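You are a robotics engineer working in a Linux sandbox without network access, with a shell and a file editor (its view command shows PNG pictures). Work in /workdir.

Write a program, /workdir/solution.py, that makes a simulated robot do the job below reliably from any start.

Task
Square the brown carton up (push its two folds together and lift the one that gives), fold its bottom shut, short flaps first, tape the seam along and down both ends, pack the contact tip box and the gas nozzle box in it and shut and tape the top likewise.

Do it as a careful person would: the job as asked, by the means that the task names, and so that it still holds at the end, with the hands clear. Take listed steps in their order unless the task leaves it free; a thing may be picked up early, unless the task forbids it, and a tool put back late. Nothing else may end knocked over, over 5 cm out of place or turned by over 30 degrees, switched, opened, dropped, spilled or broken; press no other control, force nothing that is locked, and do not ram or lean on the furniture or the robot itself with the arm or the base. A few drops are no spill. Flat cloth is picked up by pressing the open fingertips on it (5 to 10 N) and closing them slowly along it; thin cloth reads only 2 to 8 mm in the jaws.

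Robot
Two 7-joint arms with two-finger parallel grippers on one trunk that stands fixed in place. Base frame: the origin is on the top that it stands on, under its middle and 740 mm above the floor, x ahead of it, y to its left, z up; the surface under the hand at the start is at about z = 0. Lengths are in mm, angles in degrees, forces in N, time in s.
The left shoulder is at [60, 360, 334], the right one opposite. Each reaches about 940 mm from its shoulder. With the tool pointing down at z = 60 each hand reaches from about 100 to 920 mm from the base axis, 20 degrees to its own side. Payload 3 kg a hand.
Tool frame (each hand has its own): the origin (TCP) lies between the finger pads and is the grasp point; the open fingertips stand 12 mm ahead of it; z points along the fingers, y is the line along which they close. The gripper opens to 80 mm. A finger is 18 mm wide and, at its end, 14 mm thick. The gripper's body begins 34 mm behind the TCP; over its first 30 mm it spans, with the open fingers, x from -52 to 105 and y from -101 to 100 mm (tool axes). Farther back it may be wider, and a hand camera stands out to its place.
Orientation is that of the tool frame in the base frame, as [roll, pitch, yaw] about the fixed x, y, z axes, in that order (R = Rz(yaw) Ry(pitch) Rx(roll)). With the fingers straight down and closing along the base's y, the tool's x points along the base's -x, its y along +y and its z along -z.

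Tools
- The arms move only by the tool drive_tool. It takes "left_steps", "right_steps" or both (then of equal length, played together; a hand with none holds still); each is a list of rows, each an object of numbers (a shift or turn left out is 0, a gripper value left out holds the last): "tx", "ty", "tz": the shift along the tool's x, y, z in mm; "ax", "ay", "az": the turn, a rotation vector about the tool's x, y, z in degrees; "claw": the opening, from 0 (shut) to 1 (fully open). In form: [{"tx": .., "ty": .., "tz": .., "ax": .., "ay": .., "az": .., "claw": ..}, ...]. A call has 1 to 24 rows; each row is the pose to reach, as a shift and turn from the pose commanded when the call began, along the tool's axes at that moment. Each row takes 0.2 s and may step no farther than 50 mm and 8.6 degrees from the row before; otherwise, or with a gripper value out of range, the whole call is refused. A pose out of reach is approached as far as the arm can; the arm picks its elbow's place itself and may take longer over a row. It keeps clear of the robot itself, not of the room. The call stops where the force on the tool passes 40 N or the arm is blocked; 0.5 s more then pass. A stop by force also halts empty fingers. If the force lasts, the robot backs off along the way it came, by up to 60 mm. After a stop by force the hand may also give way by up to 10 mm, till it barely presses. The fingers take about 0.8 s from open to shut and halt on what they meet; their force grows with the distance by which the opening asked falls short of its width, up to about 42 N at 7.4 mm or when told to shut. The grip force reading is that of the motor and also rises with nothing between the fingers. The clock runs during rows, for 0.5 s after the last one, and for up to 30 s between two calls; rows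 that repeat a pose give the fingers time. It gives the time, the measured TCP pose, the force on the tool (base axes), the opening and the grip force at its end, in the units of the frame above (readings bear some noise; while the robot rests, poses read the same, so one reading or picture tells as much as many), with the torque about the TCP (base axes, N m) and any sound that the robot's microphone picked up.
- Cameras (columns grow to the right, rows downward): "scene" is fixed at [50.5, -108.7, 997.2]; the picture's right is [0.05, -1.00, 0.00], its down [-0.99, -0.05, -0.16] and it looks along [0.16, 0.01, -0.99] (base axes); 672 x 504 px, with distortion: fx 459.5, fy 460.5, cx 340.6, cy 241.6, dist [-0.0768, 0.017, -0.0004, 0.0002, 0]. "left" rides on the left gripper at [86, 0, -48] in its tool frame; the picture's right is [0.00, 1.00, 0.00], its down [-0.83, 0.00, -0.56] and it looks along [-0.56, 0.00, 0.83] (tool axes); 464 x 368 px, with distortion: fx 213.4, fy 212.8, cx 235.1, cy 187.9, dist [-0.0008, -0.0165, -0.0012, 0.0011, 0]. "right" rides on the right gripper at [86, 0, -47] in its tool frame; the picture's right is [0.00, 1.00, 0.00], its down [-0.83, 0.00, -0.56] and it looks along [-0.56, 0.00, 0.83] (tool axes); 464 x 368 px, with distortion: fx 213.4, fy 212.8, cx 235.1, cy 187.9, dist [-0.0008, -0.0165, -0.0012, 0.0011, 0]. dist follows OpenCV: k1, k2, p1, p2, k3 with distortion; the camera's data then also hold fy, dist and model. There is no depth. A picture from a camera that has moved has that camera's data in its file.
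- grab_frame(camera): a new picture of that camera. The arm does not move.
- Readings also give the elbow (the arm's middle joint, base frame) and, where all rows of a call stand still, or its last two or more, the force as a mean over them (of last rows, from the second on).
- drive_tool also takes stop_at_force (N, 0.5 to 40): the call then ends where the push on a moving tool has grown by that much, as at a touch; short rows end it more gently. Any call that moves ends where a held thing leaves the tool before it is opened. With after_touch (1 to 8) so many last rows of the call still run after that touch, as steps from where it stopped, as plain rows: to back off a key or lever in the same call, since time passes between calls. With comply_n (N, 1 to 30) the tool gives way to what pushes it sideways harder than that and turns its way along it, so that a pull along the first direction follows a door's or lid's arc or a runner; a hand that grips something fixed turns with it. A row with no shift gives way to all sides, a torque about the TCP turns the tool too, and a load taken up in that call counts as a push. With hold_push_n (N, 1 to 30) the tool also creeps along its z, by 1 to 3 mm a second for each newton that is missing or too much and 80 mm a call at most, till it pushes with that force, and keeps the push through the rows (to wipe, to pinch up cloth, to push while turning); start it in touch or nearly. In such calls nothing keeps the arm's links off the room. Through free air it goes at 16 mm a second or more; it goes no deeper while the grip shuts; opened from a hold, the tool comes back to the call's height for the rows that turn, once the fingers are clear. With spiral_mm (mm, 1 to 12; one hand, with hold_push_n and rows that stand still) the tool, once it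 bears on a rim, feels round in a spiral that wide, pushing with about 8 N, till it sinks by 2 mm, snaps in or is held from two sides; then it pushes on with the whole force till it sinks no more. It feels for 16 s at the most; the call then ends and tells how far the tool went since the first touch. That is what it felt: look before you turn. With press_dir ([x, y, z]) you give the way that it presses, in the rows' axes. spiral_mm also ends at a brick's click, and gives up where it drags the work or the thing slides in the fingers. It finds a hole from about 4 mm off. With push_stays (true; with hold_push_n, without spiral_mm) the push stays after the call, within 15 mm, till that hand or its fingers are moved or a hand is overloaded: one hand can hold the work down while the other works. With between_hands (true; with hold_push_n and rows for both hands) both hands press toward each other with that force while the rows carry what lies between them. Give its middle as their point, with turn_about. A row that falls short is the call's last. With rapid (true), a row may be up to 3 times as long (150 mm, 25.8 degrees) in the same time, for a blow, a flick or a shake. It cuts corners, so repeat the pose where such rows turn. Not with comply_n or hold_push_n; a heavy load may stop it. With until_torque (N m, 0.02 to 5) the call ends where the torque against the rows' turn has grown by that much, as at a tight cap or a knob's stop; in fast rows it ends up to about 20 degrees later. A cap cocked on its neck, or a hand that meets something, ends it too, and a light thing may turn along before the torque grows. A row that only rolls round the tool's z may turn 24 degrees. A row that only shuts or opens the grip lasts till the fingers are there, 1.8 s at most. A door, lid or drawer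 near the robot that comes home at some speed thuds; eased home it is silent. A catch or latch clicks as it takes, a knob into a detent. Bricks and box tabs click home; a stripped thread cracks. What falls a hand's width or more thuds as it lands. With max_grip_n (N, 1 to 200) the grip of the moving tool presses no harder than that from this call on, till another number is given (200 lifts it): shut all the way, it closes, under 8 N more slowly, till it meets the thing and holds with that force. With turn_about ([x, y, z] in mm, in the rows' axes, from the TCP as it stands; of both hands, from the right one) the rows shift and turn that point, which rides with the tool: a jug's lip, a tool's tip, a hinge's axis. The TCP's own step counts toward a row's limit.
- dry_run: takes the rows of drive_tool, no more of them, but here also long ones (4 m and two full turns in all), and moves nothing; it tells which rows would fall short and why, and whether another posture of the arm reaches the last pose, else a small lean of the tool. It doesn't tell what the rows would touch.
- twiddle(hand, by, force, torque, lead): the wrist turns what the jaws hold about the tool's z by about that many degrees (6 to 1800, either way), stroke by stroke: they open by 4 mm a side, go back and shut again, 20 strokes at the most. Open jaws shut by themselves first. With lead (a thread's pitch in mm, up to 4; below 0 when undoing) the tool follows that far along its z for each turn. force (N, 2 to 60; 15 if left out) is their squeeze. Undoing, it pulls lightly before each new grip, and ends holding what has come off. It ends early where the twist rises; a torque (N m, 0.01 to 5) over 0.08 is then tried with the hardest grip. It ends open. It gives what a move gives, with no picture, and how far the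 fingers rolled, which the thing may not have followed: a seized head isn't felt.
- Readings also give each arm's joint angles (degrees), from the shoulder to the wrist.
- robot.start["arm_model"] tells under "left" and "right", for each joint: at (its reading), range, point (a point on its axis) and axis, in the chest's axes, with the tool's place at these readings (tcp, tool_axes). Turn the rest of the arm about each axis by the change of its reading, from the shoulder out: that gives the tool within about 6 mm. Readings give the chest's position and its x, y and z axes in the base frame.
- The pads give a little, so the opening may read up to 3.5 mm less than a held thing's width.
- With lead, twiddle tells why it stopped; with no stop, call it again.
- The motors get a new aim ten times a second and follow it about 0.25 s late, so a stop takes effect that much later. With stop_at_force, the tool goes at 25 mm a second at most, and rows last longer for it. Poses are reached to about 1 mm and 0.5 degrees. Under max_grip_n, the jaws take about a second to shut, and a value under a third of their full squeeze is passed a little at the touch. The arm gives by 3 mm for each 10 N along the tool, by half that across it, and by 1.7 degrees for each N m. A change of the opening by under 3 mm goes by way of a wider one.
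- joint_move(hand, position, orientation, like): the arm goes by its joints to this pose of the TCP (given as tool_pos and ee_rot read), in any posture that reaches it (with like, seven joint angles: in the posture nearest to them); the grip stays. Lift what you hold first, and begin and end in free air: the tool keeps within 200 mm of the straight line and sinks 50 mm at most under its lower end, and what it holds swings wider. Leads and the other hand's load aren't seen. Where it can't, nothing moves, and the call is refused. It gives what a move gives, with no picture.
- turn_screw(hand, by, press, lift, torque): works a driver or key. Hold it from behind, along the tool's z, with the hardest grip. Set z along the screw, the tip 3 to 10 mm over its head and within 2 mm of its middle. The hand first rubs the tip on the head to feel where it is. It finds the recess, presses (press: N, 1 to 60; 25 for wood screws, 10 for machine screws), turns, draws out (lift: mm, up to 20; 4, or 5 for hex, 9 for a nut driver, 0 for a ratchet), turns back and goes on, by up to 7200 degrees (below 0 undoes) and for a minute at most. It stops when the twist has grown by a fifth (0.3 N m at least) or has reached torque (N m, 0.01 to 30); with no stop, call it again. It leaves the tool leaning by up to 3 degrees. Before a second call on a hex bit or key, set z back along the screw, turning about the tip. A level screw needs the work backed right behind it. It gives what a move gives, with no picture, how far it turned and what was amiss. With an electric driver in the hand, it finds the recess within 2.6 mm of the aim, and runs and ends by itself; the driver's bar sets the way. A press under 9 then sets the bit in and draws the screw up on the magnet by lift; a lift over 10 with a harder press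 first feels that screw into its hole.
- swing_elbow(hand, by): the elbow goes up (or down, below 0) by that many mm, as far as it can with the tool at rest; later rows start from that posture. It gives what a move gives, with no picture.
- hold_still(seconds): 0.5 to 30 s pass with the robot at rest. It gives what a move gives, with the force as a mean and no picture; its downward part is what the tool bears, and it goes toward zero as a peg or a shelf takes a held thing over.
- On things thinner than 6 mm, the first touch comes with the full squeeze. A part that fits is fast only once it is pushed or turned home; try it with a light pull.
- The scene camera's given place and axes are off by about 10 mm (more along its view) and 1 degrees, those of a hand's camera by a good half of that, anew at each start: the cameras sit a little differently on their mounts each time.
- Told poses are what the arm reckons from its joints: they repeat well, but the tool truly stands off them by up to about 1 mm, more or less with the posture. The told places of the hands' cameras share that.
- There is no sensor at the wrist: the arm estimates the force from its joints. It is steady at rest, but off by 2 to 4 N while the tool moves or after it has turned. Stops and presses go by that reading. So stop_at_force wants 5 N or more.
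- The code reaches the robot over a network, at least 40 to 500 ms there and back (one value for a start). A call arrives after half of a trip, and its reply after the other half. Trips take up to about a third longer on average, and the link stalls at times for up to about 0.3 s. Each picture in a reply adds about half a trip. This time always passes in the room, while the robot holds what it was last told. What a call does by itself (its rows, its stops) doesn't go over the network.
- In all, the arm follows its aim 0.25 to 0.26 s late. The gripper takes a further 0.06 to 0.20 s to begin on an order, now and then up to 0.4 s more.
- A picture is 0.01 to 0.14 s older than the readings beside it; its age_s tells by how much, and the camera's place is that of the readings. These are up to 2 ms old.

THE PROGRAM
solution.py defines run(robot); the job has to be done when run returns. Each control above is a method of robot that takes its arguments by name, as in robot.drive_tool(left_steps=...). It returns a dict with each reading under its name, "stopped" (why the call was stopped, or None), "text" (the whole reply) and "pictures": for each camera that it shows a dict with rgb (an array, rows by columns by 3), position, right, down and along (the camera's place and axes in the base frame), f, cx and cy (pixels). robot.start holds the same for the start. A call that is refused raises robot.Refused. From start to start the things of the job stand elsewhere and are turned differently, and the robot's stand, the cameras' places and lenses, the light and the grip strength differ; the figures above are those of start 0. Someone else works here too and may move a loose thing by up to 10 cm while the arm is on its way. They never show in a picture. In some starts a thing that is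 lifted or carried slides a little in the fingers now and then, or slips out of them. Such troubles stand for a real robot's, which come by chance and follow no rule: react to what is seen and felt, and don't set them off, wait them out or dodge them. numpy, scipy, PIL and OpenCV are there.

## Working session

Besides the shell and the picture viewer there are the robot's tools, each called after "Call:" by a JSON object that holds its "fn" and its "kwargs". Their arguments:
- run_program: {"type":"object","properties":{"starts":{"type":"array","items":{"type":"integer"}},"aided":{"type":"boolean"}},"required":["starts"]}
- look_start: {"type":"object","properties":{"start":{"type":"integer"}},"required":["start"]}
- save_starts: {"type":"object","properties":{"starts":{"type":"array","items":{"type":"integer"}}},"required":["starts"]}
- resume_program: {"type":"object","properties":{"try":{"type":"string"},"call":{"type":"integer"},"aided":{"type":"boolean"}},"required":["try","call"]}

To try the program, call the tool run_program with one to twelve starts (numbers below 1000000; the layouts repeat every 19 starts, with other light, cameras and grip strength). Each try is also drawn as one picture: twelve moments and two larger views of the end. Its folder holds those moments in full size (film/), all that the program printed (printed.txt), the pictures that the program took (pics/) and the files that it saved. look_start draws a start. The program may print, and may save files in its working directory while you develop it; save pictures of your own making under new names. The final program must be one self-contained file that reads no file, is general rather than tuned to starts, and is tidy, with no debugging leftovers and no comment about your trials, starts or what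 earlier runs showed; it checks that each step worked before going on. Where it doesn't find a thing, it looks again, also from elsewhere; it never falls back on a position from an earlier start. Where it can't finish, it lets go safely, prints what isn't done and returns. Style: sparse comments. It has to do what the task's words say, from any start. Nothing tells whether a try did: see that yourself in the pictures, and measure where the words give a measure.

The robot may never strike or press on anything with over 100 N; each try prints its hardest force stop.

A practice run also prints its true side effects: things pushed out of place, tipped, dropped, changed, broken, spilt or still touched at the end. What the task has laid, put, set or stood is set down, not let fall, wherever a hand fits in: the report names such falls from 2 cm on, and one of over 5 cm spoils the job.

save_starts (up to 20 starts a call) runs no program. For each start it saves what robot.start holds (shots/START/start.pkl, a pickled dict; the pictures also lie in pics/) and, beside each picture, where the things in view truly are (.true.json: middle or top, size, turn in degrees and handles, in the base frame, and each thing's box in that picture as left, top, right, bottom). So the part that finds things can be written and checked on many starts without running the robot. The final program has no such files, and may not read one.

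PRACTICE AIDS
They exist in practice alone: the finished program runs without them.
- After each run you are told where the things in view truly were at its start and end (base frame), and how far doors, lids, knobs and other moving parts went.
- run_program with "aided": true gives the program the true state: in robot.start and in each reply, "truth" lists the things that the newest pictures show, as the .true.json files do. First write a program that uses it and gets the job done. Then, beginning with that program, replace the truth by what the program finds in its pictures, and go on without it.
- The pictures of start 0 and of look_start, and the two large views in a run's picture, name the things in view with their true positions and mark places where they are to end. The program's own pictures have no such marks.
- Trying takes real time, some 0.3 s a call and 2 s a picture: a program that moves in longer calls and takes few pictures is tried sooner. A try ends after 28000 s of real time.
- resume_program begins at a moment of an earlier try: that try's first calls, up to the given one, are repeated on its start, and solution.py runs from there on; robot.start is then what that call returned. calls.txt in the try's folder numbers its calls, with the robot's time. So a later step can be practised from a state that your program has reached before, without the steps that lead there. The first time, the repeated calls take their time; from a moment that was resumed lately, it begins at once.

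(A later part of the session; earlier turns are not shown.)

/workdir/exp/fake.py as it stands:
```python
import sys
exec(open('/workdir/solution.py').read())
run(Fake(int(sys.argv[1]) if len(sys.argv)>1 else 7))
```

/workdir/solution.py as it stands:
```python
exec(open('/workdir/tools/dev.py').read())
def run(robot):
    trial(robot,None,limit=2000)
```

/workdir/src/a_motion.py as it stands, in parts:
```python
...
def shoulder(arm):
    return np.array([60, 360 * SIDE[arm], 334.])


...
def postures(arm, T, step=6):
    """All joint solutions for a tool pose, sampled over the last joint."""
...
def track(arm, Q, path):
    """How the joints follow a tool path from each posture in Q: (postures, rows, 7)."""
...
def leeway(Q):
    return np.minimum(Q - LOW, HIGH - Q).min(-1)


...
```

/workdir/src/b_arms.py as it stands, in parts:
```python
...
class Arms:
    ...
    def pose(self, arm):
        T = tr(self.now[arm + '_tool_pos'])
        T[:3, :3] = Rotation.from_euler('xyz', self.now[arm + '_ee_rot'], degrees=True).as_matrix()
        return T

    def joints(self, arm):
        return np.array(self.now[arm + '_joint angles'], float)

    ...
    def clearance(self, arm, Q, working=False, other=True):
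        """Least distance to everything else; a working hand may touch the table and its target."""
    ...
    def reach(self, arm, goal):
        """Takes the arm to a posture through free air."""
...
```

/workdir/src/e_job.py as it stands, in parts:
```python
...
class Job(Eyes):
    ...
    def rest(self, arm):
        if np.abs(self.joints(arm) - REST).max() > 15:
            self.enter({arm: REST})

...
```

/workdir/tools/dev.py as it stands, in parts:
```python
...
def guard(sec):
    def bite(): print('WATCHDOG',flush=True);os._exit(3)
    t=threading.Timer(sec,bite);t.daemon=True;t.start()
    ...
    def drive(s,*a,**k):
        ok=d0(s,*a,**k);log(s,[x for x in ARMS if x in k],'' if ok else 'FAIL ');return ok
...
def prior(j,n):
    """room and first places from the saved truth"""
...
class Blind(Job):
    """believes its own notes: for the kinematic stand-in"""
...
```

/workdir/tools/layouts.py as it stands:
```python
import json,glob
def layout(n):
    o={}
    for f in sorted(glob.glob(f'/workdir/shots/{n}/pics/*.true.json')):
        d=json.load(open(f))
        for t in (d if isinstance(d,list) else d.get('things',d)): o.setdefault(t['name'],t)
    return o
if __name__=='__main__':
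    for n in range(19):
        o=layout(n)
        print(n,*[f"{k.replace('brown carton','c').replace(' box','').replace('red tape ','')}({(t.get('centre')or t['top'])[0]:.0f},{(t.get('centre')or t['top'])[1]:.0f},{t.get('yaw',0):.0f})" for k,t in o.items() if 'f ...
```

```bash
cd /workdir; head -12 runs/037_start7/printed.txt | cut -c1-190; echo; grep -n -m60 '' runs/037_start2/printed.txt | cut -c1-150 | head -5; grep -v '^[0-9]* [lr] p' runs/037_start2/printed.txt | cut -c1-190 | head -60
```

```text
WALL 15:51:21
===== find the things 0 15:51:22
===== bring the tape gun over 0 15:51:22
===== make room 0 15:51:22
 > pick_script ['contact tip box', 'right', 71] 9 r[ -19   24   67  159  151  -24 -104] m9 c27 0.0s
6 r p[ 533 -401  400] lag[-0.4  0.3 -0.3] 0.2d F[0 0 1] w71 q[ -3 -15  -2 125   0  70  -5] 
   see contact tip box  [ 154. -220.] 167.0  left wall=2
13 r p[ 162 -220   51] lag[-0.1  0.4  0.7] 0.4d F[0 0 2] w71 q[ -9  28  59 160 142 -19 -92] 
14 FAIL r p[ 162 -220   51] lag[0. 0. 0.] 0.0d F[0 0 2] w71 q[ -9  27  59 160 142 -19 -92] 
   see contact tip box  [ 154. -220.] 167.0  left wall=2
 > pick_script ['contact tip box', 'right', 71] 8 r[-25  23  69 161 154 -21 -98] m9 c14 0.0s
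16 r p[ 162 -220   51] lag[0. 0. 0.] 0.0d F[-1  0  2] w71 q[ -9  27  59 160 142 -19 -92] 

1:WALL 15:51:22
2:===== find the things 0 15:51:22
3:===== bring the tape gun over 0 15:51:22
4: > pick_script ['red tape gun', 'right', 55] 13 r[  26  -14 -148  159 -145  -19 -146] m14 c48 0.0s
5:6 r p[ 533 -401  400] lag[-0.4 -0.  -0.2] 0.1d F[ 1 -1  2] w55 q[ -5 -15   0 125   0  70  -5] 
WALL 15:51:22
===== find the things 0 15:51:22
===== bring the tape gun over 0 15:51:22
 > pick_script ['red tape gun', 'right', 55] 13 r[  26  -14 -148  159 -145  -19 -146] m14 c48 0.0s
REFUSED joint_move right [  25.  -33. -106.  164. -151.  -25. -187.] it found no way there; nothing moved
REFUSED joint_move right [  25.  -33. -106.  164. -151.  -25. -187.] it found no way there; nothing moved
REFUSED joint_move right [  25.  -33. -106.  164. -151.  -25. -187.] it found no way there; nothing moved
REFUSED joint_move right [  25.  -33. -106.  164. -151.  -25. -187.] it found no way there; nothing moved
   see red tape gun  [ 134. -580.] -11.0 
 > put_script ['right'] 13 r[ 93  68 -62  90  87  61  94] m25 c49 0.0s
REFUSED joint_move right [ 43. -42. -91. 166. -77. -25. -88.] it found no way there; nothing moved
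REFUSED joint_move right [ 43. -42. -91. 166. -77. -25. -88.] it found no way there; nothing moved
REFUSED joint_move right [  41.  -35. -103.  165.  -95.  -24.  -99.] it found no way there; nothing moved
REFUSED joint_move right [ 43. -42. -91. 166. -77. -25. -88.] it found no way there; nothing moved
38 swing want[ 43. -42. -91. 166. -77. -25. -88.] r p[ 456 -446  310] lag[-0.2  0.4 -0.3] 0.1d F[ 2 -4  2] w22 q[  43  -68  -94  161 -108    0  -67] 
38 swing want[ 43. -42. -91. 166. -77. -25. -88.] r p[ 456 -446  310] lag[-0.2  0.4 -0.3] 0.1d F[ 2 -4  2] w22 q[  43  -68  -94  161 -108    0  -67] 
38 swing want[ 43. -42. -91. 166. -77. -25. -88.] r p[ 456 -446  310] lag[-0.2  0.4 -0.3] 0.1d F[ 2 -4  2] w22 q[  43  -68  -94  161 -108    0  -67] 
   gun slip [ 1.4 -0.3 -4.1] -4 deg
===== make room 54 15:52:24
 > pick_script ['gas nozzle box', 'left', 61] 16 l[ 34  24  22 130 -18  29 -26] m44 c60 0.0s
   see gas nozzle box  [349. -90.] -96.0  left wall=2
 > put_script ['left'] 14 l[ 73  54 -78 148  78  54 -68] m26 c78 0.1s
   slip [ 0.3 -0.3 -0.2]
 > pick_script ['contact tip box', 'left', 71] 14 l[-59 -22 119 152  49  25  76] m22 c66 0.0s
   see contact tip box  [312.  47.] 60.0  left wall=2
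 > put_script ['left'] 15 l[-88 -37 131 125  47  39  10] m25 c49 0.1s
   slip [-0.2 -0.2 -0.1]
===== square the carton 115 15:53:34
 > drag_script ['left', -50, 0, 45] 11 l[  6  39  77 132 -51  51  70] m16 c22 0.3s
   see brown carton flat [ 127.6 -194. ] -92.0 [0. 0. 0. 0.] left wall=2
   see brown carton flat [293.6  23.3] -101.0 [0. 0. 0. 0.] left wall=2 right wall=2
 > square_script [] 7 l[-87  51  91 166 -76  50 -26] m6 c52 r[111 -54 -84 168 -73  64  16] m6 c44 0.3s
REFUSED joint_move left [-87.  51.  91. 166. -76.  50. -26.] it found no way there; nothing moved
REFUSED joint_move left [-87.  51.  91. 166. -76.  50. -26.] it found no way there; nothing moved
152 swing want[-87.  51.  91. 166. -76.  50. -26.] l p[332 218 113] lag[0.2 0.2 0.2] 0.2d F[4 3 0] w80 q[-95  24 106 170 -51  25 -41] 
152 swing want[-87.  51.  91. 166. -76.  50. -26.] l p[332 218 113] lag[0.2 0.2 0.2] 0.2d F[4 3 0] w80 q[-95  24 106 170 -51  25 -41] 
REFUSED joint_move left [-87.  51.  91. 166. -76.  50. -26.] it found no way there; nothing moved
153 swing want[-87.  51.  91. 166. -76.  50. -26.] l p[332 217 113] lag[ 0.1 -0.5  0.3] 0.1d F[2 2 0] w80 q[-95  24 106 170 -51  26 -41] 
REFUSED joint_move left [-87.  51.  91. 166. -76.  50. -26.] it found no way there; nothing moved
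155 swing want[-87.  51.  91. 166. -76.  50. -26.] l p[332 218 113] lag[0.4 0.2 0.3] 0.1d F[5 1 1] w80 q[-96  23 107 170 -49  25 -42] 
REFUSED joint_move left [-87.  51.  91. 166. -76.  50. -26.] it found no way there; nothing moved
157 swing want[-87.  51.  91. 166. -76.  50. -26.] l p[332 218 113] lag[0.2 0.5 0.3] 0.3d F[4 2 1] w80 q[-96  23 107 170 -50  25 -42] 
REFUSED joint_move left [-87.  51.  91. 166. -76.  50. -26.] it found no way there; nothing moved
162 swing want[-87.  51.  91. 166. -76.  50. -26.] l p[331 218 113] lag[0.  0.5 0.7] 0.3d F[4 2 0] w80 q[-96  23 107 170 -50  25 -42] 
REFUSED joint_move left [-87.  51.  91. 166. -76.  50. -26.] it found no way there; nothing moved
164 swing want[-87.  51.  91. 166. -76.  50. -26.] l p[331 218 112] lag[-0.4  0.6 -0.2] 0.3d F[4 3 1] w80 q[-96  23 107 170 -50  25 -42] 
REFUSED joint_move left [-87.  51.  91. 166. -76.  50. -26.] it found no way there; nothing moved
166 swing want[-87.  51.  91. 166. -76.  50. -26.] l p[331 218 113] lag[-0.3  0.4  0.1] 0.3d F[3 2 2] w80 q[-96  23 107 170 -50  25 -41] 
REFUSED joint_move left [-87.  51.  91. 166. -76.  50. -26.] it found no way there; nothing moved
167 swing want[-87.  51.  91. 166. -76.  50. -26.] l p[332 217 112] lag[ 0.6 -0.1 -0.1] 0.2d F[3 2 2] w80 q[-95  23 106 170 -50  25 -41] 
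Traceback (most recent call last):
  File "solution.py", line 3, in run
    trial(robot,None,limit=2000)
    ~~~~~^^^^^^^^^^^^^^^^^^^^^^^
  File "<string>", line 186, in trial
  File "/workdir/src/e_job.py", line 279, in square
```

```bash
cd /workdir; sed -n 1,12p runs/037_start7/calls.txt | cut -c1-260; ls runs/037_start7; grep -rh -i "dry\|falls\? short\|itself" runs/*/printed.txt | cut -c1-400 | sort | uniq -c | sort -rn | head
```

```text
1 2.5 s joint_move
2 4.7 s joint_move
3 6.0 s drive_tool
4 8.7 s joint_move
5 11.4 s joint_move
6 11.6 s grab_frame
7 12.9 s drive_tool
8 13.8 s drive_tool
9 14.1 s grab_frame
10 14.4 s grab_frame
11 15.5 s drive_tool
12 16.7 s drive_tool
calls.txt
film
film.png
look001.pkl
look002.pkl
pics
printed.txt
solution.py
      1 0.6030995845794678 dict_keys(['stopped', 'text', 'left hand would fall short', 'truth', 'pictures']) left hand would fall short: row 1 (row 1: the arm is stretched; short by 303.0 mm and 0.0 degrees; no clear posture reaches the last pose from here)
```

```bash
cd /workdir; cat > exp/probe.py <<'E'
exec(open('/workdir/tools/dev.py').read())
def run(robot):
    guard(420);n=7 if isinstance(robot,Fake) else int(os.getcwd().split('start')[-1]);data=[]
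    class Rec(Spy):
        def __getattr__(s,name):
            f=getattr(s.r,name)
            def g(**k):
                try:r=f(**k)
                except s.Refused as e:data.append(('refused',k.get('hand'),k.get('like'),{a:j.joints(a) for a in ARMS},str(e)));raise
                if name=='joint_move':data.append(('moved',k['hand'],k['like'],{a:np.array(r[a+'_joint angles']) for a in ARMS},''))
                return r
            return g
    j=Blind(Rec(robot));prior(j,n);rng=np.random.default_rng(n);t0=time.time();shown=0
    for a in ARMS:j.rest(a)
    for k in range(400):
        if time.time()-t0>(280 if not isinstance(robot,Fake) else 10):break
        arm=ARMS[n%2];kind=rng.choice(['own','own','own','other','pole'])
        c={'own':shoulder(arm),'other':shoulder(OTHER[arm]),'pole':np.zeros(3)}[kind]*[1,1,0]
        az=rng.uniform(-100,100);u=np.array([cos(az),sin(az),0]);p=c+u*rng.uniform(200,340)+[0,0,rng.uniform(70,260)]
        T=tr(p)@rz(rng.uniform(0,360))@ry(180+rng.uniform(0,50))@rz(rng.uniform(0,360))
        Q=postures(arm,T)
        if not len(Q):continue
        path=[tr(-u*d)@T for d in range(15,181,15)]
        P=track(arm,Q,path);cl=j.clearance(arm,P);first=(cl<0).argmax(1)
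        ok=(leeway(Q)>6)&(j.clearance(arm,Q)>28)&(cl.min(1)<0)&(leeway(P)[np.arange(len(Q)),first]>2)
        if not ok.any():continue
        q=Q[ok][np.abs(Q[ok]-j.joints(arm)).max(1).argmin()]
        try:
            if not j.reach(arm,q):continue
            if shown<3 and not isinstance(robot,Fake):
                D=[inv(j.aim[arm])@X for X in path];print('DRY',robot.dry_run(**{arm+'_steps':[dict(tx=d[0,3],ty=d[1,3],tz=d[2,3]) for d in D]})['text'][:400])
            T0=j.aim[arm];j.drive(step=15,**{arm:path});short=np.linalg.norm(j.pose(arm)[:3,3]-path[-1][:3,3])
            data.append(('drive',arm,short,{a:j.joints(a) for a in ARMS},(kind,j.now['stopped'],j.now.get('text','')[-400:])))
            if shown<3:print(kind,short,j.now.get('text','')[:1200]);shown+=1
            j.aim[arm]=j.pose(arm);j.drive(step=40,**{arm:T0})
        except Trouble as e:print(e)
    pickle.dump(data,open('probe.pkl','wb'));print(len(data),sum(d[0]=='drive' for d in data))
E
cp exp/probe.py solution.py; cd /tmp; python3 /workdir/exp/fake.py 7 | grep -v LIMIT | tail -5
```

```text
pole 0.0004127820713636686 
other 0.00015690662650756472 
own 0.0026990801793818587 
145 49
```

Call:
{"fn": "run_program", "kwargs": {"starts": [3,5,10,12,14,15,18,6]}}

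```text
start 3: the program ran to its end; ended at 262 s after 118 calls; force stops 0; side effects: none; picture: runs/038_start3/film.png
truly, at the start (base frame, mm): brown carton middle [200.0, 170.0, 2.0], turned 64.0 degrees; contact tip box middle [307.0, -217.0, 14.0], turned 133.0 degrees; brown carton inside top [236.0, 153.0, 74.0], turned 64.0 degrees; gas nozzle box middle [134.0, -209.0, 18.0], turned -84.0 degrees; brown carton back bottom flap middle [334.0, 261.0, 11.0], turned to 0.0 degrees (shut 90.0, open 0.0); brown carton right bottom flap middle [344.0, 290.0, 4.0], turned to -0.0 degrees (shut 90.0, open 0.0); brown carton back wall middle [261.0, 296.0, 11.0], turned to 178.0 degrees (shut 90.0, open 0.0); brown carton front bottom flap middle [273.0, 135.0, 2.0], turned to 0.0 degrees (shut 90.0, open 0.0); brown carton left bottom flap middle [257.0, 110.0, 8.0], turned to 0.0 degrees (shut 90.0, open 0.0); brown carton back top flap middle [188.0, 332.0, 11.0], turned to 0.0 degrees (shut 90.0, open 0.0); red tape gun middle [245.0, 492.0, 29.0], turned 174.0 degrees; brown carton left wall middle [187.0, 143.0, 8.0], turned to 2.0 degrees (shut 90.0, open 0.0)
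truly, at the end (base frame, mm): brown carton middle [200.0, 170.0, 2.0], turned 64.0 degrees; contact tip box middle [307.0, -217.0, 14.0], turned 133.0 degrees; brown carton inside top [236.0, 153.0, 74.0], turned 64.0 degrees; gas nozzle box middle [184.0, -261.0, 18.0], turned -64.0 degrees; brown carton left bottom flap middle [257.0, 110.0, 8.0], turned to 0.0 degrees (shut 90.0, open 0.0); brown carton front bottom flap middle [273.0, 135.0, 2.0], turned to 0.0 degrees (shut 90.0, open 0.0); brown carton left wall middle [187.0, 143.0, 8.0], turned to 2.0 degrees (shut 90.0, open 0.0); brown carton left top flap middle [117.0, 177.0, 8.0], turned to 0.0 degrees (shut 90.0, open 0.0); brown carton front top flap middle [127.0, 206.0, 2.0], turned to 0.0 degrees (shut 90.0, open 0.0); brown carton back bottom flap middle [334.0, 261.0, 11.0], turned to 0.0 degrees (shut 90.0, open 0.0)
truly, parts that move: brown carton back bottom flap turns from 90 (shut) to 0 (open) degrees: 0 at the start, 0 to 0 on the way, 0 at the end; brown carton right bottom flap turns from 90 (shut) to 0 (open) degrees: -0 at the start, -0 to -0 on the way, -0 at the end; brown carton back wall turns from 90 (shut) to 0 (open) degrees: 178 at the start, 178 to 178 on the way, 178 at the end; brown carton front bottom flap turns from 90 (shut) to 0 (open) degrees: 0 at the start, 0 to 0 on the way, 0 at the end; brown carton left bottom flap turns from 90 (shut) to 0 (open) degrees: 0 at the start, 0 to 0 on the way, 0 at the end; brown carton back top flap turns from 90 (shut) to 0 (open) degrees: 0 at the start, 0 to 0 on the way, 0 at the end; brown carton left wall turns from 90 (shut) to 0 (open) degrees: 2 at the start, 2 to 2 on the way, 2 at the end; brown carton left top flap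 turns from 90 (shut) to 0 (open) degrees: 0 at the start, 0 to 0 on the way, 0 at the end
t by 7.0 mm and 0.0 degrees)
right joints allow a turn about the tool's z of: [270.0, -110.0]
chest position: [-0.1, -0.0, 334.0]
chest axes: [[1.0, 0.0, 0.0], [0.0, 1.0, 0.0], [0.0, 0.0, 1.0]]
DRY right hand would fall short: row 4, 5, 6, 7, 8, 9, 10, 11, 12 (row 4: the arm would meet the robot's body; short by 10.0 mm and 0.0 degrees; no clear posture reaches the last pose from here)
own 130.7506067672276 time: 18.3
left_tool_pos: [532.8, 401.1, 399.6]
left_ee_rot: [180.0, 0.0, 180.0]
left_ft_force: [-1.2, -0.6, 0.7]
left_ft_torque: [-0.12, -0.26, -0.02]
left_grip_width: 80.1
left_grasp_force: 0.0
left_joint angles: [-4.0, -15.1, -0.9, 125.1, -0.2, 70.0, -4.8]
left_elbow: [57.0, 360.8, 660.9]
right_tool_pos: [245.8, -432.9, 136.3]
right_ee_rot: [178.8, 4.6, 156.2]
right_ft_force: [0.8, -2.0, 1.2]
right_ft_torque: [0.28, 0.27, 0.25]
right_grip_width: 80.1
right_grasp_force: 0.1
right_joint angles: [41.4, -19.3, -49.3, 167.5, 143.2, -24.9, -129.5]
right_elbow: [61.0, -441.9, 650.1]
right hand out of reach, approached as far as the arm can: row 4 (row 4: the arm would meet the robot's body; short by 10.0 mm and 0.0 degrees)
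right joints allow a turn about the tool's z of: [270.0, 0.0]
chest position: [-0.1, -0.0, 334.0]
chest axes: [[1.0, -0.0001, 0.0], [0.0001, 1.0, 0.0], [0.0, 0.0, 1.0]]
DRY right hand would fall short: row 10, 11, 12 (row 10: the arm would meet the robot's body; short by 15.0 mm and 0.0 degrees; no clear posture reaches the last pose from here; it does with the tool turned by [-1.0, 12.0, 8.0] degrees about the base axes)
own 45.092535059701326 time: 28.9
left_tool_pos: [532.9, 401.1, 399.8]
left_ee_rot: [180.0, 0.0, 180.0]
left_ft_force: [-1.1, -0.2, -0.3]
left_ft_torque: [0.01, -0.17, -0.07]
left_grip_width: 80.1
left_grasp_force: 0.1
left_joint angles: [-4.0, -15.1, -0.9, 125.1, -0.3, 70.0, -4.8]
left_elbow: [57.0, 360.8, 660.9]
right_tool_pos: [225.1, -322.8, 250.0]
right_ee_rot: [145.0, -13.5, -165.3]
right_ft_force: [1.5, -0.4, 0.6]
right_ft_torque: [-0.1, 0.27, 0.02]
right_grip_width: 80.1
right_grasp_force: 0.1
right_joint angles: [146.0, 55.1, -160.8, 173.4, 33.0, 95.7, -45.0]
right_elbow: [-103.0, -216.8, 578.9]
right hand out of reach, approached as far as the arm can: row 10 (row 10: the arm would meet the robot's body; short by 15.0 mm and 0.0 degrees)
right joints allow a turn about the tool's z of: [0.0, -30.0]
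chest position: [-0.1, -0.0, 334.0]
chest axes: [[1.0, -0.0001, 0.0], [0.0001, 1.0, 0.0], [0.0, 0.0, 1.0]]
87 24

start 5: the program ran to its end; ended at 276 s after 119 calls; force stops 0; side effects: none; picture: runs/038_start5/film.png
truly, at the start (base frame, mm): brown carton middle [318.0, 220.0, 2.0], turned 111.0 degrees; contact tip box middle [371.0, -207.0, 14.0], turned 156.0 degrees; brown carton inside top [355.0, 235.0, 74.0], turned 111.0 degrees; gas nozzle box middle [309.0, 28.0, 18.0], turned -4.0 degrees; brown carton back bottom flap middle [342.0, 380.0, 11.0], turned to 0.0 degrees (shut 90.0, open 0.0); brown carton front bottom flap middle [394.0, 250.0, 2.0], turned to 0.0 degrees (shut 90.0, open 0.0); brown carton left bottom flap middle [401.0, 221.0, 8.0], turned to 0.0 degrees (shut 90.0, open 0.0); brown carton back wall middle [267.0, 351.0, 11.0], turned to 178.0 degrees (shut 90.0, open 0.0); red tape gun middle [285.0, 554.0, 29.0], turned 176.0 degrees; brown carton left wall middle [329.0, 192.0, 8.0], turned to 2.0 degrees (shut 90.0, open 0.0); brown carton back top flap middle [191.0, 321.0, 11.0], turned to 0.0 degrees (shut 90.0, open 0.0); brown carton left top flap middle [257.0, 164.0, 8.0], turned to 0.0 degrees (shut 90.0, open 0.0)
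truly, at the end (base frame, mm): brown carton middle [318.0, 220.0, 2.0], turned 111.0 degrees; contact tip box middle [371.0, -207.0, 14.0], turned 156.0 degrees; brown carton inside top [355.0, 235.0, 74.0], turned 111.0 degrees; gas nozzle box middle [309.0, 28.0, 18.0], turned -4.0 degrees; brown carton left top flap middle [257.0, 164.0, 8.0], turned to 0.0 degrees (shut 90.0, open 0.0); brown carton front top flap middle [242.0, 191.0, 2.0], turned to 0.0 degrees (shut 90.0, open 0.0); brown carton left wall middle [329.0, 192.0, 8.0], turned to 2.0 degrees (shut 90.0, open 0.0); brown carton left bottom flap middle [401.0, 221.0, 8.0], turned to 0.0 degrees (shut 90.0, open 0.0); brown carton front bottom flap middle [394.0, 250.0, 2.0], turned to 0.0 degrees (shut 90.0, open 0.0); brown carton back bottom flap middle [342.0, 380.0, 11.0], turned to 0.0 degrees (shut 90.0, open 0.0)
truly, parts that move: brown carton back bottom flap turns from 90 (shut) to 0 (open) degrees: 0 at the start, 0 to 0 on the way, 0 at the end; brown carton front bottom flap turns from 90 (shut) to 0 (open) degrees: 0 at the start, 0 to 0 on the way, 0 at the end; brown carton left bottom flap turns from 90 (shut) to 0 (open) degrees: 0 at the start, 0 to 0 on the way, 0 at the end; brown carton back wall turns from 90 (shut) to 0 (open) degrees: 178 at the start, 178 to 178 on the way, 178 at the end; brown carton left wall turns from 90 (shut) to 0 (open) degrees: 2 at the start, 2 to 2 on the way, 2 at the end; brown carton back top flap turns from 90 (shut) to 0 (open) degrees: 0 at the start, 0 to 0 on the way, 0 at the end; brown carton left top flap turns from 90 (shut) to 0 (open) degrees: 0 at the start, 0 to 0 on the way, 0 at the end; brown carton front top flap turns from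 90 (shut) to 0 (open) degrees: 0 at the start, 0 to 0 on the way, 0 at the end
01, -0.07, 0.07]
left_grip_width: 80.0
left_grasp_force: 0.0
left_joint angles: [-5.0, -15.0, 0.0, 125.0, 0.0, 70.0, -5.0]
left_elbow: [58.0, 359.9, 661.1]
right_tool_pos: [56.9, 11.1, 236.6]
right_ee_rot: [154.0, -22.5, -104.9]
right_ft_force: [3.4, -0.9, 0.0]
right_ft_torque: [0.41, 0.58, -0.36]
right_grip_width: 80.0
right_grasp_force: 0.1
right_joint angles: [-2.5, -44.3, 73.9, 141.6, 57.3, 96.6, -32.3]
right_elbow: [-141.0, -272.0, 576.1]
right joints allow a turn about the tool's z of: [10.0, -190.0]
chest position: [0.2, 0.1, 334.0]
chest axes: [[1.0, 0.0, 0.0], [0.0, 1.0, 0.0], [0.0, 0.0, 1.0]]
DRY right hand would fall short: row 7, 8, 9, 10, 11, 12 (row 7: the arm would meet the robot's body; short by 14.0 mm and 0.0 degrees; no clear posture reaches the last pose from here)
own 88.5178754725044 time: 18.2
left_tool_pos: [533.2, 401.1, 399.5]
left_ee_rot: [180.0, 0.0, 179.9]
left_ft_force: [-1.5, -0.8, 0.2]
left_ft_torque: [-0.04, -0.27, 0.02]
left_grip_width: 80.0
left_grasp_force: 0.1
left_joint angles: [-5.0, -15.0, 0.0, 125.0, 0.0, 70.0, -5.0]
left_elbow: [58.0, 359.9, 661.1]
right_tool_pos: [276.8, -399.5, 115.0]
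right_ee_rot: [177.8, 40.0, 111.9]
right_ft_force: [0.5, 1.0, 2.2]
right_ft_torque: [0.0, 0.07, -0.01]
right_grip_width: 80.0
right_grasp_force: 0.0
right_joint angles: [-73.4, -34.0, 123.0, 165.9, 147.5, -14.7, -29.8]
right_elbow: [65.0, -134.9, 571.0]
right hand out of reach, approached as far as the arm can: row 7 (row 7: the arm would meet the robot's body; short by 14.0 mm and 0.0 degrees)
right joints allow a turn about the tool's z of: [0.0, 0.0]
chest position: [0.2, 0.1, 334.0]
chest axes: [[1.0, 0.0, 0.0], [0.0, 1.0, 0.0], [0.0, 0.0, 1.0]]
DRY every row is in reach
other 0.2504378474531403 time: 27.1
left_tool_pos: [532.9, 401.1, 399.5]
left_ee_rot: [180.0, 0.0, 179.9]
left_ft_force: [-1.2, -0.8, 0.2]
left_ft_torque: [0.02, -0.24, 0.04]
left_grip_width: 80.0
left_grasp_force: 0.0
left_joint angles: [-5.0, -15.0, 0.0, 125.0, 0.0, 70.0, -5.0]
left_elbow: [58.0, 359.9, 661.1]
right_tool_pos: [169.4, 311.3, 186.5]
right_ee_rot: [130.8, 7.1, -105.2]
right_ft_force: [2.7, 1.8, 0.0]
right_ft_torque: [0.06, 0.18, -0.14]
right_grip_width: 80.0
right_grasp_force: 0.0
right_joint angles: [-75.4, -44.4, 135.0, 94.7, 81.8, 83.0, -48.1]
right_elbow: [50.0, -91.0, 519.1]
right joints allow a turn about the tool's z of: [160.0, -160.0]
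chest position: [0.2, 0.1, 334.0]
chest axes: [[1.0, 0.0, 0.0], [0.0, 1.0, 0.0], [0.0, 0.0, 1.0]]
84 30

start 10: the program ran to its end; ended at 275 s after 121 calls; force stops 0; side effects: none; picture: runs/038_start10/film.png
truly, at the start (base frame, mm): brown carton middle [265.0, 150.0, 2.0], turned 90.0 degrees; contact tip box middle [321.0, -71.0, 14.0], turned 16.0 degrees; brown carton inside top [305.0, 150.0, 74.0], turned 90.0 degrees; gas nozzle box middle [297.0, -202.0, 18.0], turned -71.0 degrees; brown carton back bottom flap middle [346.0, 290.0, 11.0], turned to 0.0 degrees (shut 90.0, open 0.0); brown carton right bottom flap middle [342.0, 320.0, 4.0], turned to -0.0 degrees (shut 90.0, open 0.0); brown carton front bottom flap middle [346.0, 150.0, 2.0], turned to 0.0 degrees (shut 90.0, open 0.0); brown carton back wall middle [265.0, 290.0, 11.0], turned to 178.0 degrees (shut 90.0, open 0.0); brown carton left bottom flap middle [342.0, 120.0, 8.0], turned to 0.0 degrees (shut 90.0, open 0.0)
truly, at the end (base frame, mm): brown carton middle [265.0, 150.0, 2.0], turned 90.0 degrees; contact tip box middle [321.0, -71.0, 14.0], turned 16.0 degrees; brown carton inside top [305.0, 150.0, 74.0], turned 90.0 degrees; gas nozzle box middle [297.0, -202.0, 18.0], turned -71.0 degrees; brown carton front bottom flap middle [346.0, 150.0, 2.0], turned to 0.0 degrees (shut 90.0, open 0.0); brown carton left wall middle [265.0, 120.0, 8.0], turned to 2.0 degrees (shut 90.0, open 0.0); brown carton left bottom flap middle [342.0, 120.0, 8.0], turned to 0.0 degrees (shut 90.0, open 0.0); brown carton back wall middle [265.0, 290.0, 11.0], turned to 178.0 degrees (shut 90.0, open 0.0); brown carton back bottom flap middle [346.0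, 290.0, 11.0], turned to 0.0 degrees (shut 90.0, open 0.0); brown carton front top flap middle [184.0, 150.0, 2.0], turned to 0.0 degrees (shut 90.0, open 0.0); brown carton left top flap middle [188.0, 120.0, 8.0], turned to 0.0 degrees (shut 90.0, open 0.0); brown carton right bottom flap middle [342.0, 320.0, 4.0], turned to -0.0 degrees (shut 90.0, open 0.0); brown carton back top flap middle [184.0, 290.0, 11.0], turned to 0.0 degrees (shut 90.0, open 0.0); red tape gun middle [245.0, 475.0, 29.0], turned 180.0 degrees
truly, parts that move: brown carton back bottom flap turns from 90 (shut) to 0 (open) degrees: 0 at the start, 0 to 0 on the way, 0 at the end; brown carton right bottom flap turns from 90 (shut) to 0 (open) degrees: -0 at the start, -0 to -0 on the way, -0 at the end; brown carton front bottom flap turns from 90 (shut) to 0 (open) degrees: 0 at the start, 0 to 0 on the way, 0 at the end; brown carton back wall turns from 90 (shut) to 0 (open) degrees: 178 at the start, 178 to 178 on the way, 178 at the end; brown carton left bottom flap turns from 90 (shut) to 0 (open) degrees: 0 at the start, 0 to 0 on the way, 0 at the end; brown carton left wall turns from 90 (shut) to 0 (open) degrees: 2 at the start, 2 to 2 on the way, 2 at the end; brown carton left top flap turns from 90 (shut) to 0 (open) degrees: 0 at the start, 0 to 0 on the way, 0 at the end; brown carton front top flap turns from 90 (shut) to 0 (open) degrees: 0 at the start, 0 to 0 on the way, 0 at the end
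5, -0.11, -0.02]
left_grip_width: 79.9
left_grasp_force: 0.1
left_joint angles: [27.9, 37.8, 52.3, 125.6, -34.0, 18.4, -2.8]
left_elbow: [236.1, 192.9, 553.1]
right_tool_pos: [533.6, -400.6, 399.4]
right_ee_rot: [180.0, 0.1, 180.0]
right_ft_force: [1.5, -0.2, 0.5]
right_ft_torque: [0.08, 0.14, 0.08]
right_grip_width: 79.9
right_grasp_force: 0.2
right_joint angles: [-4.4, -15.0, -0.5, 125.0, -0.2, 69.8, -4.8]
right_elbow: [57.9, -361.0, 660.9]
left joints allow a turn about the tool's z of: [30.0, -20.0]
chest position: [0.1, 0.1, 334.0]
chest axes: [[1.0, -0.0001, 0.0], [0.0001, 1.0, 0.0], [0.0, 0.0, 1.0]]
DRY left hand would fall short: row 8, 9, 10, 11, 12 (row 8: the arm would meet the other arm; short by 12.0 mm and 0.0 degrees; no clear posture reaches the last pose from here)
other 71.75012622988038 time: 19.3
left_tool_pos: [199.2, -323.1, 190.4]
left_ee_rot: [168.3, -1.0, -54.7]
left_ft_force: [-3.5, 5.3, 2.0]
left_ft_torque: [-0.93, -0.25, -0.14]
left_grip_width: 79.9
left_grasp_force: 0.1
left_joint angles: [20.7, 77.9, 85.2, 91.2, -72.1, 74.8, -125.0]
left_elbow: [321.0, 172.9, 394.0]
left hand out of reach, approached as far as the arm can: row 8 (row 8: the arm would meet the other arm; short by 12.0 mm and 0.0 degrees)
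right_tool_pos: [533.6, -400.5, 399.4]
right_ee_rot: [180.0, 0.1, 180.0]
right_ft_force: [-1.2, 0.0, 0.7]
right_ft_torque: [0.06, -0.17, 0.2]
right_grip_width: 79.9
right_grasp_force: 0.1
right_joint angles: [-4.4, -15.0, -0.5, 125.0, -0.1, 69.8, -4.8]
right_elbow: [58.2, -360.8, 660.9]
left joints allow a turn about the tool's z of: [0.0, -120.0]
chest position: [0.1, 0.1, 334.0]
chest axes: [[1.0, 0.0, 0.0], [0.0, 1.0, 0.0], [0.0, 0.0, 1.0]]
DRY every row is in reach
pole 0.5021322749626335 time: 25.4
left_tool_pos: [72.3, -34.8, 90.8]
left_ee_rot: [-145.5, 29.7, -6.7]
left_ft_force: [-0.4, 4.2, 2.7]
left_ft_torque: [-0.99, 0.06, -0.03]
left_grip_width: 79.9
left_grasp_force: 0.0
left_joint angles: [12.0, 62.0, 69.9, 124.8, -35.2, 82.3, -82.6]
left_elbow: [329.9, 223.2, 458.1]
right_tool_pos: [533.4, -400.7, 399.3]
right_ee_rot: [180.0, 0.1, 180.0]
right_ft_force: [-0.1, -0.6, 0.7]
right_ft_torque: [0.12, -0.21, 0.0]
right_grip_width: 79.9
right_grasp_force: 0.0
right_joint angles: [-4.4, -15.0, -0.5, 125.1, -0.1, 69.8, -4.8]
right_elbow: [58.2, -360.8, 660.9]
left joints allow a turn about the tool's z of: [140.0, -240.0]
chest position: [0.1, 0.1, 334.0]
chest axes: [[1.0, 0.0, 0.0], [0.0, 1.0, 0.0], [0.0, 0.0, 1.0]]
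86 31

start 12: the program ran to its end; ended at 288 s after 110 calls; force stops 0; side effects: pressed on wallx- with the arm or base; picture: runs/038_start12/film.png
truly, at the start (base frame, mm): contact tip box middle [378.0, -155.0, 14.0], turned 23.0 degrees; brown carton inside top [194.0, 160.0, 74.0], turned 10.0 degrees; gas nozzle box middle [146.0, -80.0, 18.0], turned -98.0 degrees; brown carton right top flap middle [341.0, 304.0, 4.0], turned to -0.0 degrees (shut 90.0, open 0.0); brown carton back top flap middle [311.0, 303.0, 11.0], turned to 0.0 degrees (shut 90.0, open 0.0); red tape gun middle [246.0, 475.0, 29.0], turned 180.0 degrees; brown carton right wall middle [355.0, 228.0, 4.0], turned to 2.0 degrees (shut 90.0, open 0.0); brown carton back wall middle [325.0, 223.0, 11.0], turned to 178.0 degrees (shut 90.0, open 0.0); brown carton right bottom flap middle [367.0, 152.0, 4.0], turned to -0.0 degrees (shut 90.0, open 0.0); brown carton back bottom flap middle [338.0, 143.0, 11.0], turned to 0.0 degrees (shut 90.0, open 0.0)
truly, at the end (base frame, mm): contact tip box middle [378.0, -155.0, 14.0], turned 23.0 degrees; brown carton inside top [194.0, 160.0, 74.0], turned 10.0 degrees; gas nozzle box middle [146.0, -80.0, 18.0], turned -98.0 degrees; brown carton left bottom flap middle [170.0, 118.0, 8.0], turned to 0.0 degrees (shut 90.0, open 0.0); brown carton front bottom flap middle [201.0, 119.0, 2.0], turned to 0.0 degrees (shut 90.0, open 0.0); brown carton back bottom flap middle [338.0, 143.0, 11.0], turned to 0.0 degrees (shut 90.0, open 0.0); brown carton left wall middle [157.0, 194.0, 8.0], turned to 2.0 degrees (shut 90.0, open 0.0); brown carton right bottom flap middle [367.0, 152.0, 4.0], turned to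 -0.0 degrees (shut 90.0, open 0.0); brown carton back wall middle [325.0, 223.0, 11.0], turned to 178.0 degrees (shut 90.0, open 0.0); brown carton right wall middle [355.0, 228.0, 4.0], turned to 2.0 degrees (shut 90.0, open 0.0); brown carton left top flap middle [144.0, 271.0, 8.0], turned to 0.0 degrees (shut 90.0, open 0.0)
truly, parts that move: brown carton right top flap turns from 90 (shut) to 0 (open) degrees: -0 at the start, -0 to -0 on the way, -0 at the end; brown carton back top flap turns from 90 (shut) to 0 (open) degrees: 0 at the start, 0 to 0 on the way, 0 at the end; brown carton right wall turns from 90 (shut) to 0 (open) degrees: 2 at the start, 2 to 2 on the way, 2 at the end; brown carton back wall turns from 90 (shut) to 0 (open) degrees: 178 at the start, 178 to 178 on the way, 178 at the end; brown carton right bottom flap turns from 90 (shut) to 0 (open) degrees: -0 at the start, -0 to -0 on the way, -0 at the end; brown carton back bottom flap turns from 90 (shut) to 0 (open) degrees: 0 at the start, 0 to 0 on the way, 0 at the end; brown carton left bottom flap turns from 90 (shut) to 0 (open) degrees: 0 at the start, 0 to 0 on the way, 0 at the end; brown carton front bottom flap turns from 90 (shut) to 0 (open) degrees: 0 at the start, 0 to 0 on the way, 0 at the end
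que: [0.13, 0.26, 0.01]
left_grip_width: 80.2
left_grasp_force: 0.1
left_joint angles: [-102.6, 80.6, 115.8, 172.6, -42.9, 76.8, -170.4]
left_elbow: [66.1, 675.0, 421.1]
left hand out of reach, approached as far as the arm can: row 7 (row 7: the arm would meet the robot's body; short by 4.0 mm and 0.0 degrees)
right_tool_pos: [533.8, -400.5, 399.0]
right_ee_rot: [-180.0, -0.1, 179.8]
right_ft_force: [-0.1, -0.3, 0.4]
right_ft_torque: [-0.03, 0.0, 0.0]
right_grip_width: 80.2
right_grasp_force: 0.0
right_joint angles: [-4.9, -14.9, 0.0, 124.9, 0.0, 70.0, -4.7]
right_elbow: [59.0, -360.0, 661.1]
left joints allow a turn about the tool's z of: [40.0, -290.0]
the left forearm leant on something, up to 218 N
chest position: [0.0, -0.3, 333.9]
chest axes: [[1.0, 0.0, 0.0001], [0.0, 1.0, 0.0006], [-0.0001, -0.0006, 1.0]]
hardest press of base, trunk or arm so far: 204 N
stops so far: 1
stopped in row 8 (left hand): the arm was blocked; the commanded pose is now the measured one
the left arm ran into something
the left arm ran into something
the left arm ran into something
the left arm ran into something
the left arm ran into something
the left arm ran into something
the left arm ran into something
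the left arm ran into something
the left arm ran into something
the left arm ran into something
the left arm ran into something
DRY left hand would fall short: row 10, 11, 12 (row 10: the arm would meet the robot's body; short by 16.0 mm and 0.0 degrees; no clear posture reaches the last pose from here)
other 45.716823211672235 time: 82.7
left_tool_pos: [204.0, -317.0, 128.3]
left_ee_rot: [-154.0, 12.2, 73.9]
left_ft_force: [0.3, -3.0, -2.1]
left_ft_torque: [0.11, 0.59, -0.06]
left_grip_width: 80.2
left_grasp_force: 0.0
left_joint angles: [38.7, 52.4, 43.0, 87.9, -6.0, 55.5, -35.0]
left_elbow: [249.0, 137.1, 479.1]
left hand out of reach, approached as far as the arm can: row 10 (row 10: the arm would meet the robot's body; short by 16.0 mm and 0.0 degrees)
right_tool_pos: [533.8, -400.2, 399.2]
right_ee_rot: [-180.0, -0.1, 179.8]
right_ft_force: [-0.6, 1.0, 0.8]
right_ft_torque: [-0.1, -0.09, -0.07]
right_grip_width: 80.2
right_grasp_force: 0.0
right_joint angles: [-4.9, -14.9, 0.0, 124.9, 0.0, 70.0, -4.7]
right_elbow: [59.0, -360.0, 661.1]
left joints allow a turn about the tool's z of: [110.0, 0.0]
chest position: [0.0, -0.1, 333.9]
chest axes: [[1.0, 0.0, 0.0], [0.0, 1.0, 0.0], [0.0, 0.0, 1.0]]
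hardest press of base, trunk or arm so far: 204 N
stops so far: 13
83 24

start 14: the program ran to its end; ended at 292 s after 132 calls; force stops 0; side effects: none; picture: runs/038_start14/film.png
truly, at the start (base frame, mm): brown carton middle [265.0, 150.0, 2.0], turned 90.0 degrees; contact tip box middle [320.0, -85.0, 14.0], turned -31.0 degrees; brown carton inside top [305.0, 150.0, 74.0], turned 90.0 degrees; gas nozzle box middle [245.0, -174.0, 18.0], turned 23.0 degrees; brown carton back bottom flap middle [346.0, 290.0, 11.0], turned to 0.0 degrees (shut 90.0, open 0.0); brown carton front bottom flap middle [346.0, 150.0, 2.0], turned to 0.0 degrees (shut 90.0, open 0.0); brown carton back wall middle [265.0, 290.0, 11.0], turned to 178.0 degrees (shut 90.0, open 0.0); brown carton left bottom flap middle [342.0, 120.0, 8.0], turned to 0.0 degrees (shut 90.0, open 0.0)
truly, at the end (base frame, mm): brown carton middle [265.0, 150.0, 2.0], turned 90.0 degrees; contact tip box middle [320.0, -85.0, 14.0], turned -31.0 degrees; brown carton inside top [305.0, 150.0, 74.0], turned 90.0 degrees; gas nozzle box middle [245.0, -174.0, 18.0], turned 23.0 degrees; brown carton left wall middle [265.0, 120.0, 8.0], turned to 2.0 degrees (shut 90.0, open 0.0); brown carton left bottom flap middle [342.0, 120.0, 8.0], turned to 0.0 degrees (shut 90.0, open 0.0); brown carton front bottom flap middle [346.0, 150.0, 2.0], turned to 0.0 degrees (shut 90.0, open 0.0); brown carton left top flap middle [188.0, 120.0, 8.0], turned to 0.0 degrees (shut 90.0, open 0.0); brown carton front top flap middle [184.0, 150.0, 2.0], turned to 0.0 degrees (shut 90.0, open 0.0); brown carton back wall middle [265.0, 290.0, 11.0], turned to 178.0 degrees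 (shut 90.0, open 0.0); brown carton back bottom flap middle [346.0, 290.0, 11.0], turned to 0.0 degrees (shut 90.0, open 0.0); brown carton back top flap middle [184.0, 290.0, 11.0], turned to 0.0 degrees (shut 90.0, open 0.0); red tape gun middle [245.0, 475.0, 29.0], turned 180.0 degrees
truly, parts that move: brown carton back bottom flap turns from 90 (shut) to 0 (open) degrees: 0 at the start, 0 to 0 on the way, 0 at the end; brown carton front bottom flap turns from 90 (shut) to 0 (open) degrees: 0 at the start, 0 to 0 on the way, 0 at the end; brown carton back wall turns from 90 (shut) to 0 (open) degrees: 178 at the start, 178 to 178 on the way, 178 at the end; brown carton left bottom flap turns from 90 (shut) to 0 (open) degrees: 0 at the start, 0 to 0 on the way, 0 at the end; brown carton left wall turns from 90 (shut) to 0 (open) degrees: 2 at the start, 2 to 2 on the way, 2 at the end; brown carton left top flap turns from 90 (shut) to 0 (open) degrees: 0 at the start, 0 to 0 on the way, 0 at the end; brown carton front top flap turns from 90 (shut) to 0 (open) degrees: 0 at the start, 0 to 0 on the way, 0 at the end; brown carton back top flap turns from 90 (shut) to 0 (open) degrees: 0 at the start, 0 to 0 on the way, 0 at the end
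-0.07]
right_grip_width: 80.0
right_grasp_force: 0.0
right_joint angles: [-4.2, -15.0, -0.7, 125.0, -0.3, 70.0, -4.7]
right_elbow: [57.9, -360.9, 661.1]
left joints allow a turn about the tool's z of: [80.0, -40.0]
chest position: [0.1, 0.1, 333.9]
chest axes: [[1.0, 0.0, 0.0], [0.0, 1.0, 0.0], [0.0, 0.0, 1.0]]
DRY left hand would fall short: row 10, 11, 12 (row 10: the arm would meet the robot's body; short by 9.0 mm and 0.0 degrees; no clear posture reaches the last pose from here)
own 39.229071608585855 time: 18.3
left_tool_pos: [161.3, 287.7, 180.0]
left_ee_rot: [-142.0, -25.7, 118.3]
left_ft_force: [1.2, -0.6, -1.1]
left_ft_torque: [0.05, 0.04, 0.29]
left_grip_width: 80.0
left_grasp_force: 0.1
left_joint angles: [-110.5, 65.0, 106.5, 173.8, -32.3, 91.4, 2.5]
left_elbow: [36.9, 647.1, 488.9]
left hand out of reach, approached as far as the arm can: row 10 (row 10: the arm would meet the robot's body; short by 9.0 mm and 0.0 degrees)
right_tool_pos: [533.2, -401.4, 399.4]
right_ee_rot: [-180.0, -0.1, 179.9]
right_ft_force: [-0.6, 1.7, 0.3]
right_ft_torque: [-0.11, 0.05, 0.05]
right_grip_width: 80.0
right_grasp_force: 0.0
right_joint angles: [-4.2, -15.0, -0.7, 125.0, -0.3, 70.0, -4.7]
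right_elbow: [57.9, -360.9, 661.1]
left joints allow a turn about the tool's z of: [40.0, 0.0]
chest position: [0.1, 0.1, 333.9]
chest axes: [[1.0, 0.0001, 0.0], [-0.0001, 1.0, 0.0], [0.0, 0.0, 1.0]]
DRY left hand would fall short: row 10, 11, 12 (row 10: the arm would meet the robot's body; short by 17.0 mm and 0.0 degrees; no clear posture reaches the last pose from here)
pole 46.3896768319794 time: 25.1
left_tool_pos: [78.1, 18.6, 251.4]
left_ee_rot: [176.3, 1.6, 111.7]
left_ft_force: [3.6, -1.6, -4.3]
left_ft_torque: [0.28, 0.18, 0.16]
left_grip_width: 80.0
left_grasp_force: 0.1
left_joint angles: [-45.1, 43.3, 132.2, 159.1, -40.5, 60.7, 50.8]
left_elbow: [228.1, 442.1, 601.9]
left hand out of reach, approached as far as the arm can: row 10 (row 10: the arm would meet the robot's body; short by 17.0 mm and 0.0 degrees)
right_tool_pos: [533.0, -401.1, 399.6]
right_ee_rot: [-180.0, 0.0, 179.9]
right_ft_force: [-0.3, 2.4, -0.7]
right_ft_torque: [-0.18, -0.01, -0.11]
right_grip_width: 80.0
right_grasp_force: 0.0
right_joint angles: [-4.2, -15.0, -0.7, 125.0, -0.2, 70.0, -4.7]
right_elbow: [57.9, -360.9, 661.1]
left joints allow a turn about the tool's z of: [0.0, -60.0]
chest position: [0.1, 0.1, 333.9]
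chest axes: [[1.0, 0.0, 0.0], [0.0, 1.0, 0.0], [0.0, 0.0, 1.0]]
94 29

start 15: the program ran to its end; ended at 286 s after 116 calls; force stops 0; side effects: none; picture: runs/038_start15/film.png
truly, at the start (base frame, mm): brown carton middle [238.0, 172.0, 2.0], turned 117.0 degrees; contact tip box middle [378.0, -6.0, 14.0], turned -32.0 degrees; brown carton inside top [274.0, 190.0, 74.0], turned 117.0 degrees; gas nozzle box middle [153.0, -47.0, 18.0], turned 148.0 degrees; red tape gun middle [235.0, 488.0, 29.0], turned 178.0 degrees; brown carton left bottom flap middle [321.0, 180.0, 8.0], turned to 0.0 degrees (shut 90.0, open 0.0); brown carton back bottom flap middle [248.0, 333.0, 11.0], turned to 0.0 degrees (shut 90.0, open 0.0); brown carton front bottom flap middle [311.0, 208.0, 2.0], turned to 0.0 degrees (shut 90.0, open 0.0); brown carton left wall middle [252.0, 145.0, 8.0], turned to 2.0 degrees (shut 90.0, open 0.0); brown carton back wall middle [175.0, 296.0, 11.0], turned to 178.0 degrees (shut 90.0, open 0.0); brown carton left top flap middle [183.0, 110.0, 8.0], turned to 0.0 degrees (shut 90.0, open 0.0)
truly, at the end (base frame, mm): brown carton middle [238.0, 172.0, 2.0], turned 117.0 degrees; contact tip box middle [378.0, -6.0, 14.0], turned -32.0 degrees; brown carton inside top [274.0, 190.0, 74.0], turned 117.0 degrees; gas nozzle box middle [153.0, -47.0, 18.0], turned 148.0 degrees; brown carton left wall middle [252.0, 145.0, 8.0], turned to 2.0 degrees (shut 90.0, open 0.0); brown carton left bottom flap middle [321.0, 180.0, 8.0], turned to 0.0 degrees (shut 90.0, open 0.0); brown carton front bottom flap middle [311.0, 208.0, 2.0], turned to 0.0 degrees (shut 90.0, open 0.0); brown carton left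 top flap middle [183.0, 110.0, 8.0], turned to 0.0 degrees (shut 90.0, open 0.0); brown carton front top flap middle [166.0, 135.0, 2.0], turned to 0.0 degrees (shut 90.0, open 0.0); brown carton back wall middle [175.0, 296.0, 11.0], turned to 178.0 degrees (shut 90.0, open 0.0); brown carton back bottom flap middle [248.0, 333.0, 11.0], turned to 0.0 degrees (shut 90.0, open 0.0); brown carton back top flap middle [102.0, 260.0, 11.0], turned to 0.0 degrees (shut 90.0, open 0.0); red tape gun middle [235.0, 488.0, 29.0], turned 178.0 degrees
truly, parts that move: brown carton left bottom flap turns from 90 (shut) to 0 (open) degrees: 0 at the start, 0 to 0 on the way, 0 at the end; brown carton back bottom flap turns from 90 (shut) to 0 (open) degrees: 0 at the start, 0 to 0 on the way, 0 at the end; brown carton front bottom flap turns from 90 (shut) to 0 (open) degrees: 0 at the start, 0 to 0 on the way, 0 at the end; brown carton left wall turns from 90 (shut) to 0 (open) degrees: 2 at the start, 2 to 2 on the way, 2 at the end; brown carton back wall turns from 90 (shut) to 0 (open) degrees: 178 at the start, 178 to 178 on the way, 178 at the end; brown carton left top flap turns from 90 (shut) to 0 (open) degrees: 0 at the start, 0 to 0 on the way, 0 at the end; brown carton front top flap turns from 90 (shut) to 0 (open) degrees: 0 at the start, 0 to 0 on the way, 0 at the end; brown carton back top flap turns from 90 (shut) to 0 (open) degrees: 0 at the start, 0 to 0 on the way, 0 at the end
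r 93.86435714638488 time: 10.4
left_tool_pos: [532.2, 401.9, 399.8]
left_ee_rot: [-180.0, -0.1, 180.0]
left_ft_force: [-0.7, -0.2, -0.3]
left_ft_torque: [0.18, 0.05, -0.04]
left_grip_width: 80.0
left_grasp_force: 0.1
left_joint angles: [-4.9, -15.1, -0.2, 125.1, 0.0, 70.1, -5.1]
left_elbow: [57.1, 360.1, 661.0]
right_tool_pos: [212.8, 269.0, 255.6]
right_ee_rot: [162.7, 39.2, -105.1]
right_ft_force: [-2.1, -1.0, -0.3]
right_ft_torque: [0.44, -0.26, 0.05]
right_grip_width: 80.0
right_grasp_force: 0.0
right_joint angles: [28.4, 20.2, 52.4, 126.1, 42.1, 3.6, -49.0]
right_elbow: [166.9, -228.0, 612.9]
right hand out of reach, approached as far as the arm can: row 6 (row 6: the arm would meet the other arm; short by 4.0 mm and 0.0 degrees)
right joints allow a turn about the tool's z of: [0.0, -150.0]
chest position: [0.1, -0.0, 333.9]
chest axes: [[1.0, 0.0, 0.0], [0.0, 1.0, 0.0], [0.0, 0.0, 1.0]]
DRY every row is in reach
pole 0.19713695271135048 time: 17.1
left_tool_pos: [532.1, 401.9, 399.7]
left_ee_rot: [-180.0, -0.1, 180.0]
left_ft_force: [0.8, 0.0, -0.7]
left_ft_torque: [0.07, 0.07, -0.06]
left_grip_width: 80.0
left_grasp_force: 0.1
left_joint angles: [-4.9, -15.1, -0.2, 125.1, 0.0, 70.1, -5.1]
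left_elbow: [57.1, 360.1, 661.0]
right_tool_pos: [120.4, -17.4, 211.4]
right_ee_rot: [172.2, -6.9, -124.5]
right_ft_force: [-1.5, 0.2, -1.3]
right_ft_torque: [0.27, -0.2, 0.1]
right_grip_width: 80.0
right_grasp_force: 0.2
right_joint angles: [15.7, -43.0, 62.5, 156.7, 52.6, 65.7, -17.6]
right_elbow: [-140.9, -340.1, 591.0]
right joints allow a turn about the tool's z of: [130.0, -210.0]
chest position: [0.1, -0.0, 333.9]
chest axes: [[1.0, 0.0, 0.0], [0.0, 1.0, 0.0], [0.0, 0.0, 1.0]]
DRY every row is in reach
pole 1.0144069705091359 time: 26.2
left_tool_pos: [532.2, 401.9, 399.7]
left_ee_rot: [-180.0, -0.1, 180.0]
left_ft_force: [0.2, -0.2, -0.7]
left_ft_torque: [0.08, 0.11, 0.1]
left_grip_width: 80.0
left_grasp_force: 0.0
left_joint angles: [-4.9, -15.1, -0.2, 125.1, 0.0, 70.1, -5.1]
left_elbow: [57.1, 360.1, 661.0]
right_tool_pos: [135.4, 59.8, 188.4]
right_ee_rot: [179.1, 0.5, 146.3]
right_ft_force: [1.2, -1.1, 0.9]
right_ft_torque: [0.21, 0.31, -0.12]
right_grip_width: 80.0
right_grasp_force: 0.1
right_joint angles: [4.4, -28.5, 79.1, 148.5, 40.6, 44.6, 84.6]
right_elbow: [-83.0, -290.0, 619.2]
right joints allow a turn about the tool's z of: [0.0, -320.0]
chest position: [0.1, -0.0, 333.9]
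chest axes: [[1.0, 0.0, 0.0], [0.0, 1.0, 0.0], [0.0, 0.0, 1.0]]
84 28

start 18: the program ran to its end; ended at 281 s after 145 calls; force stops 0; side effects: pressed on wallx- with the arm or base; picture: runs/038_start18/film.png
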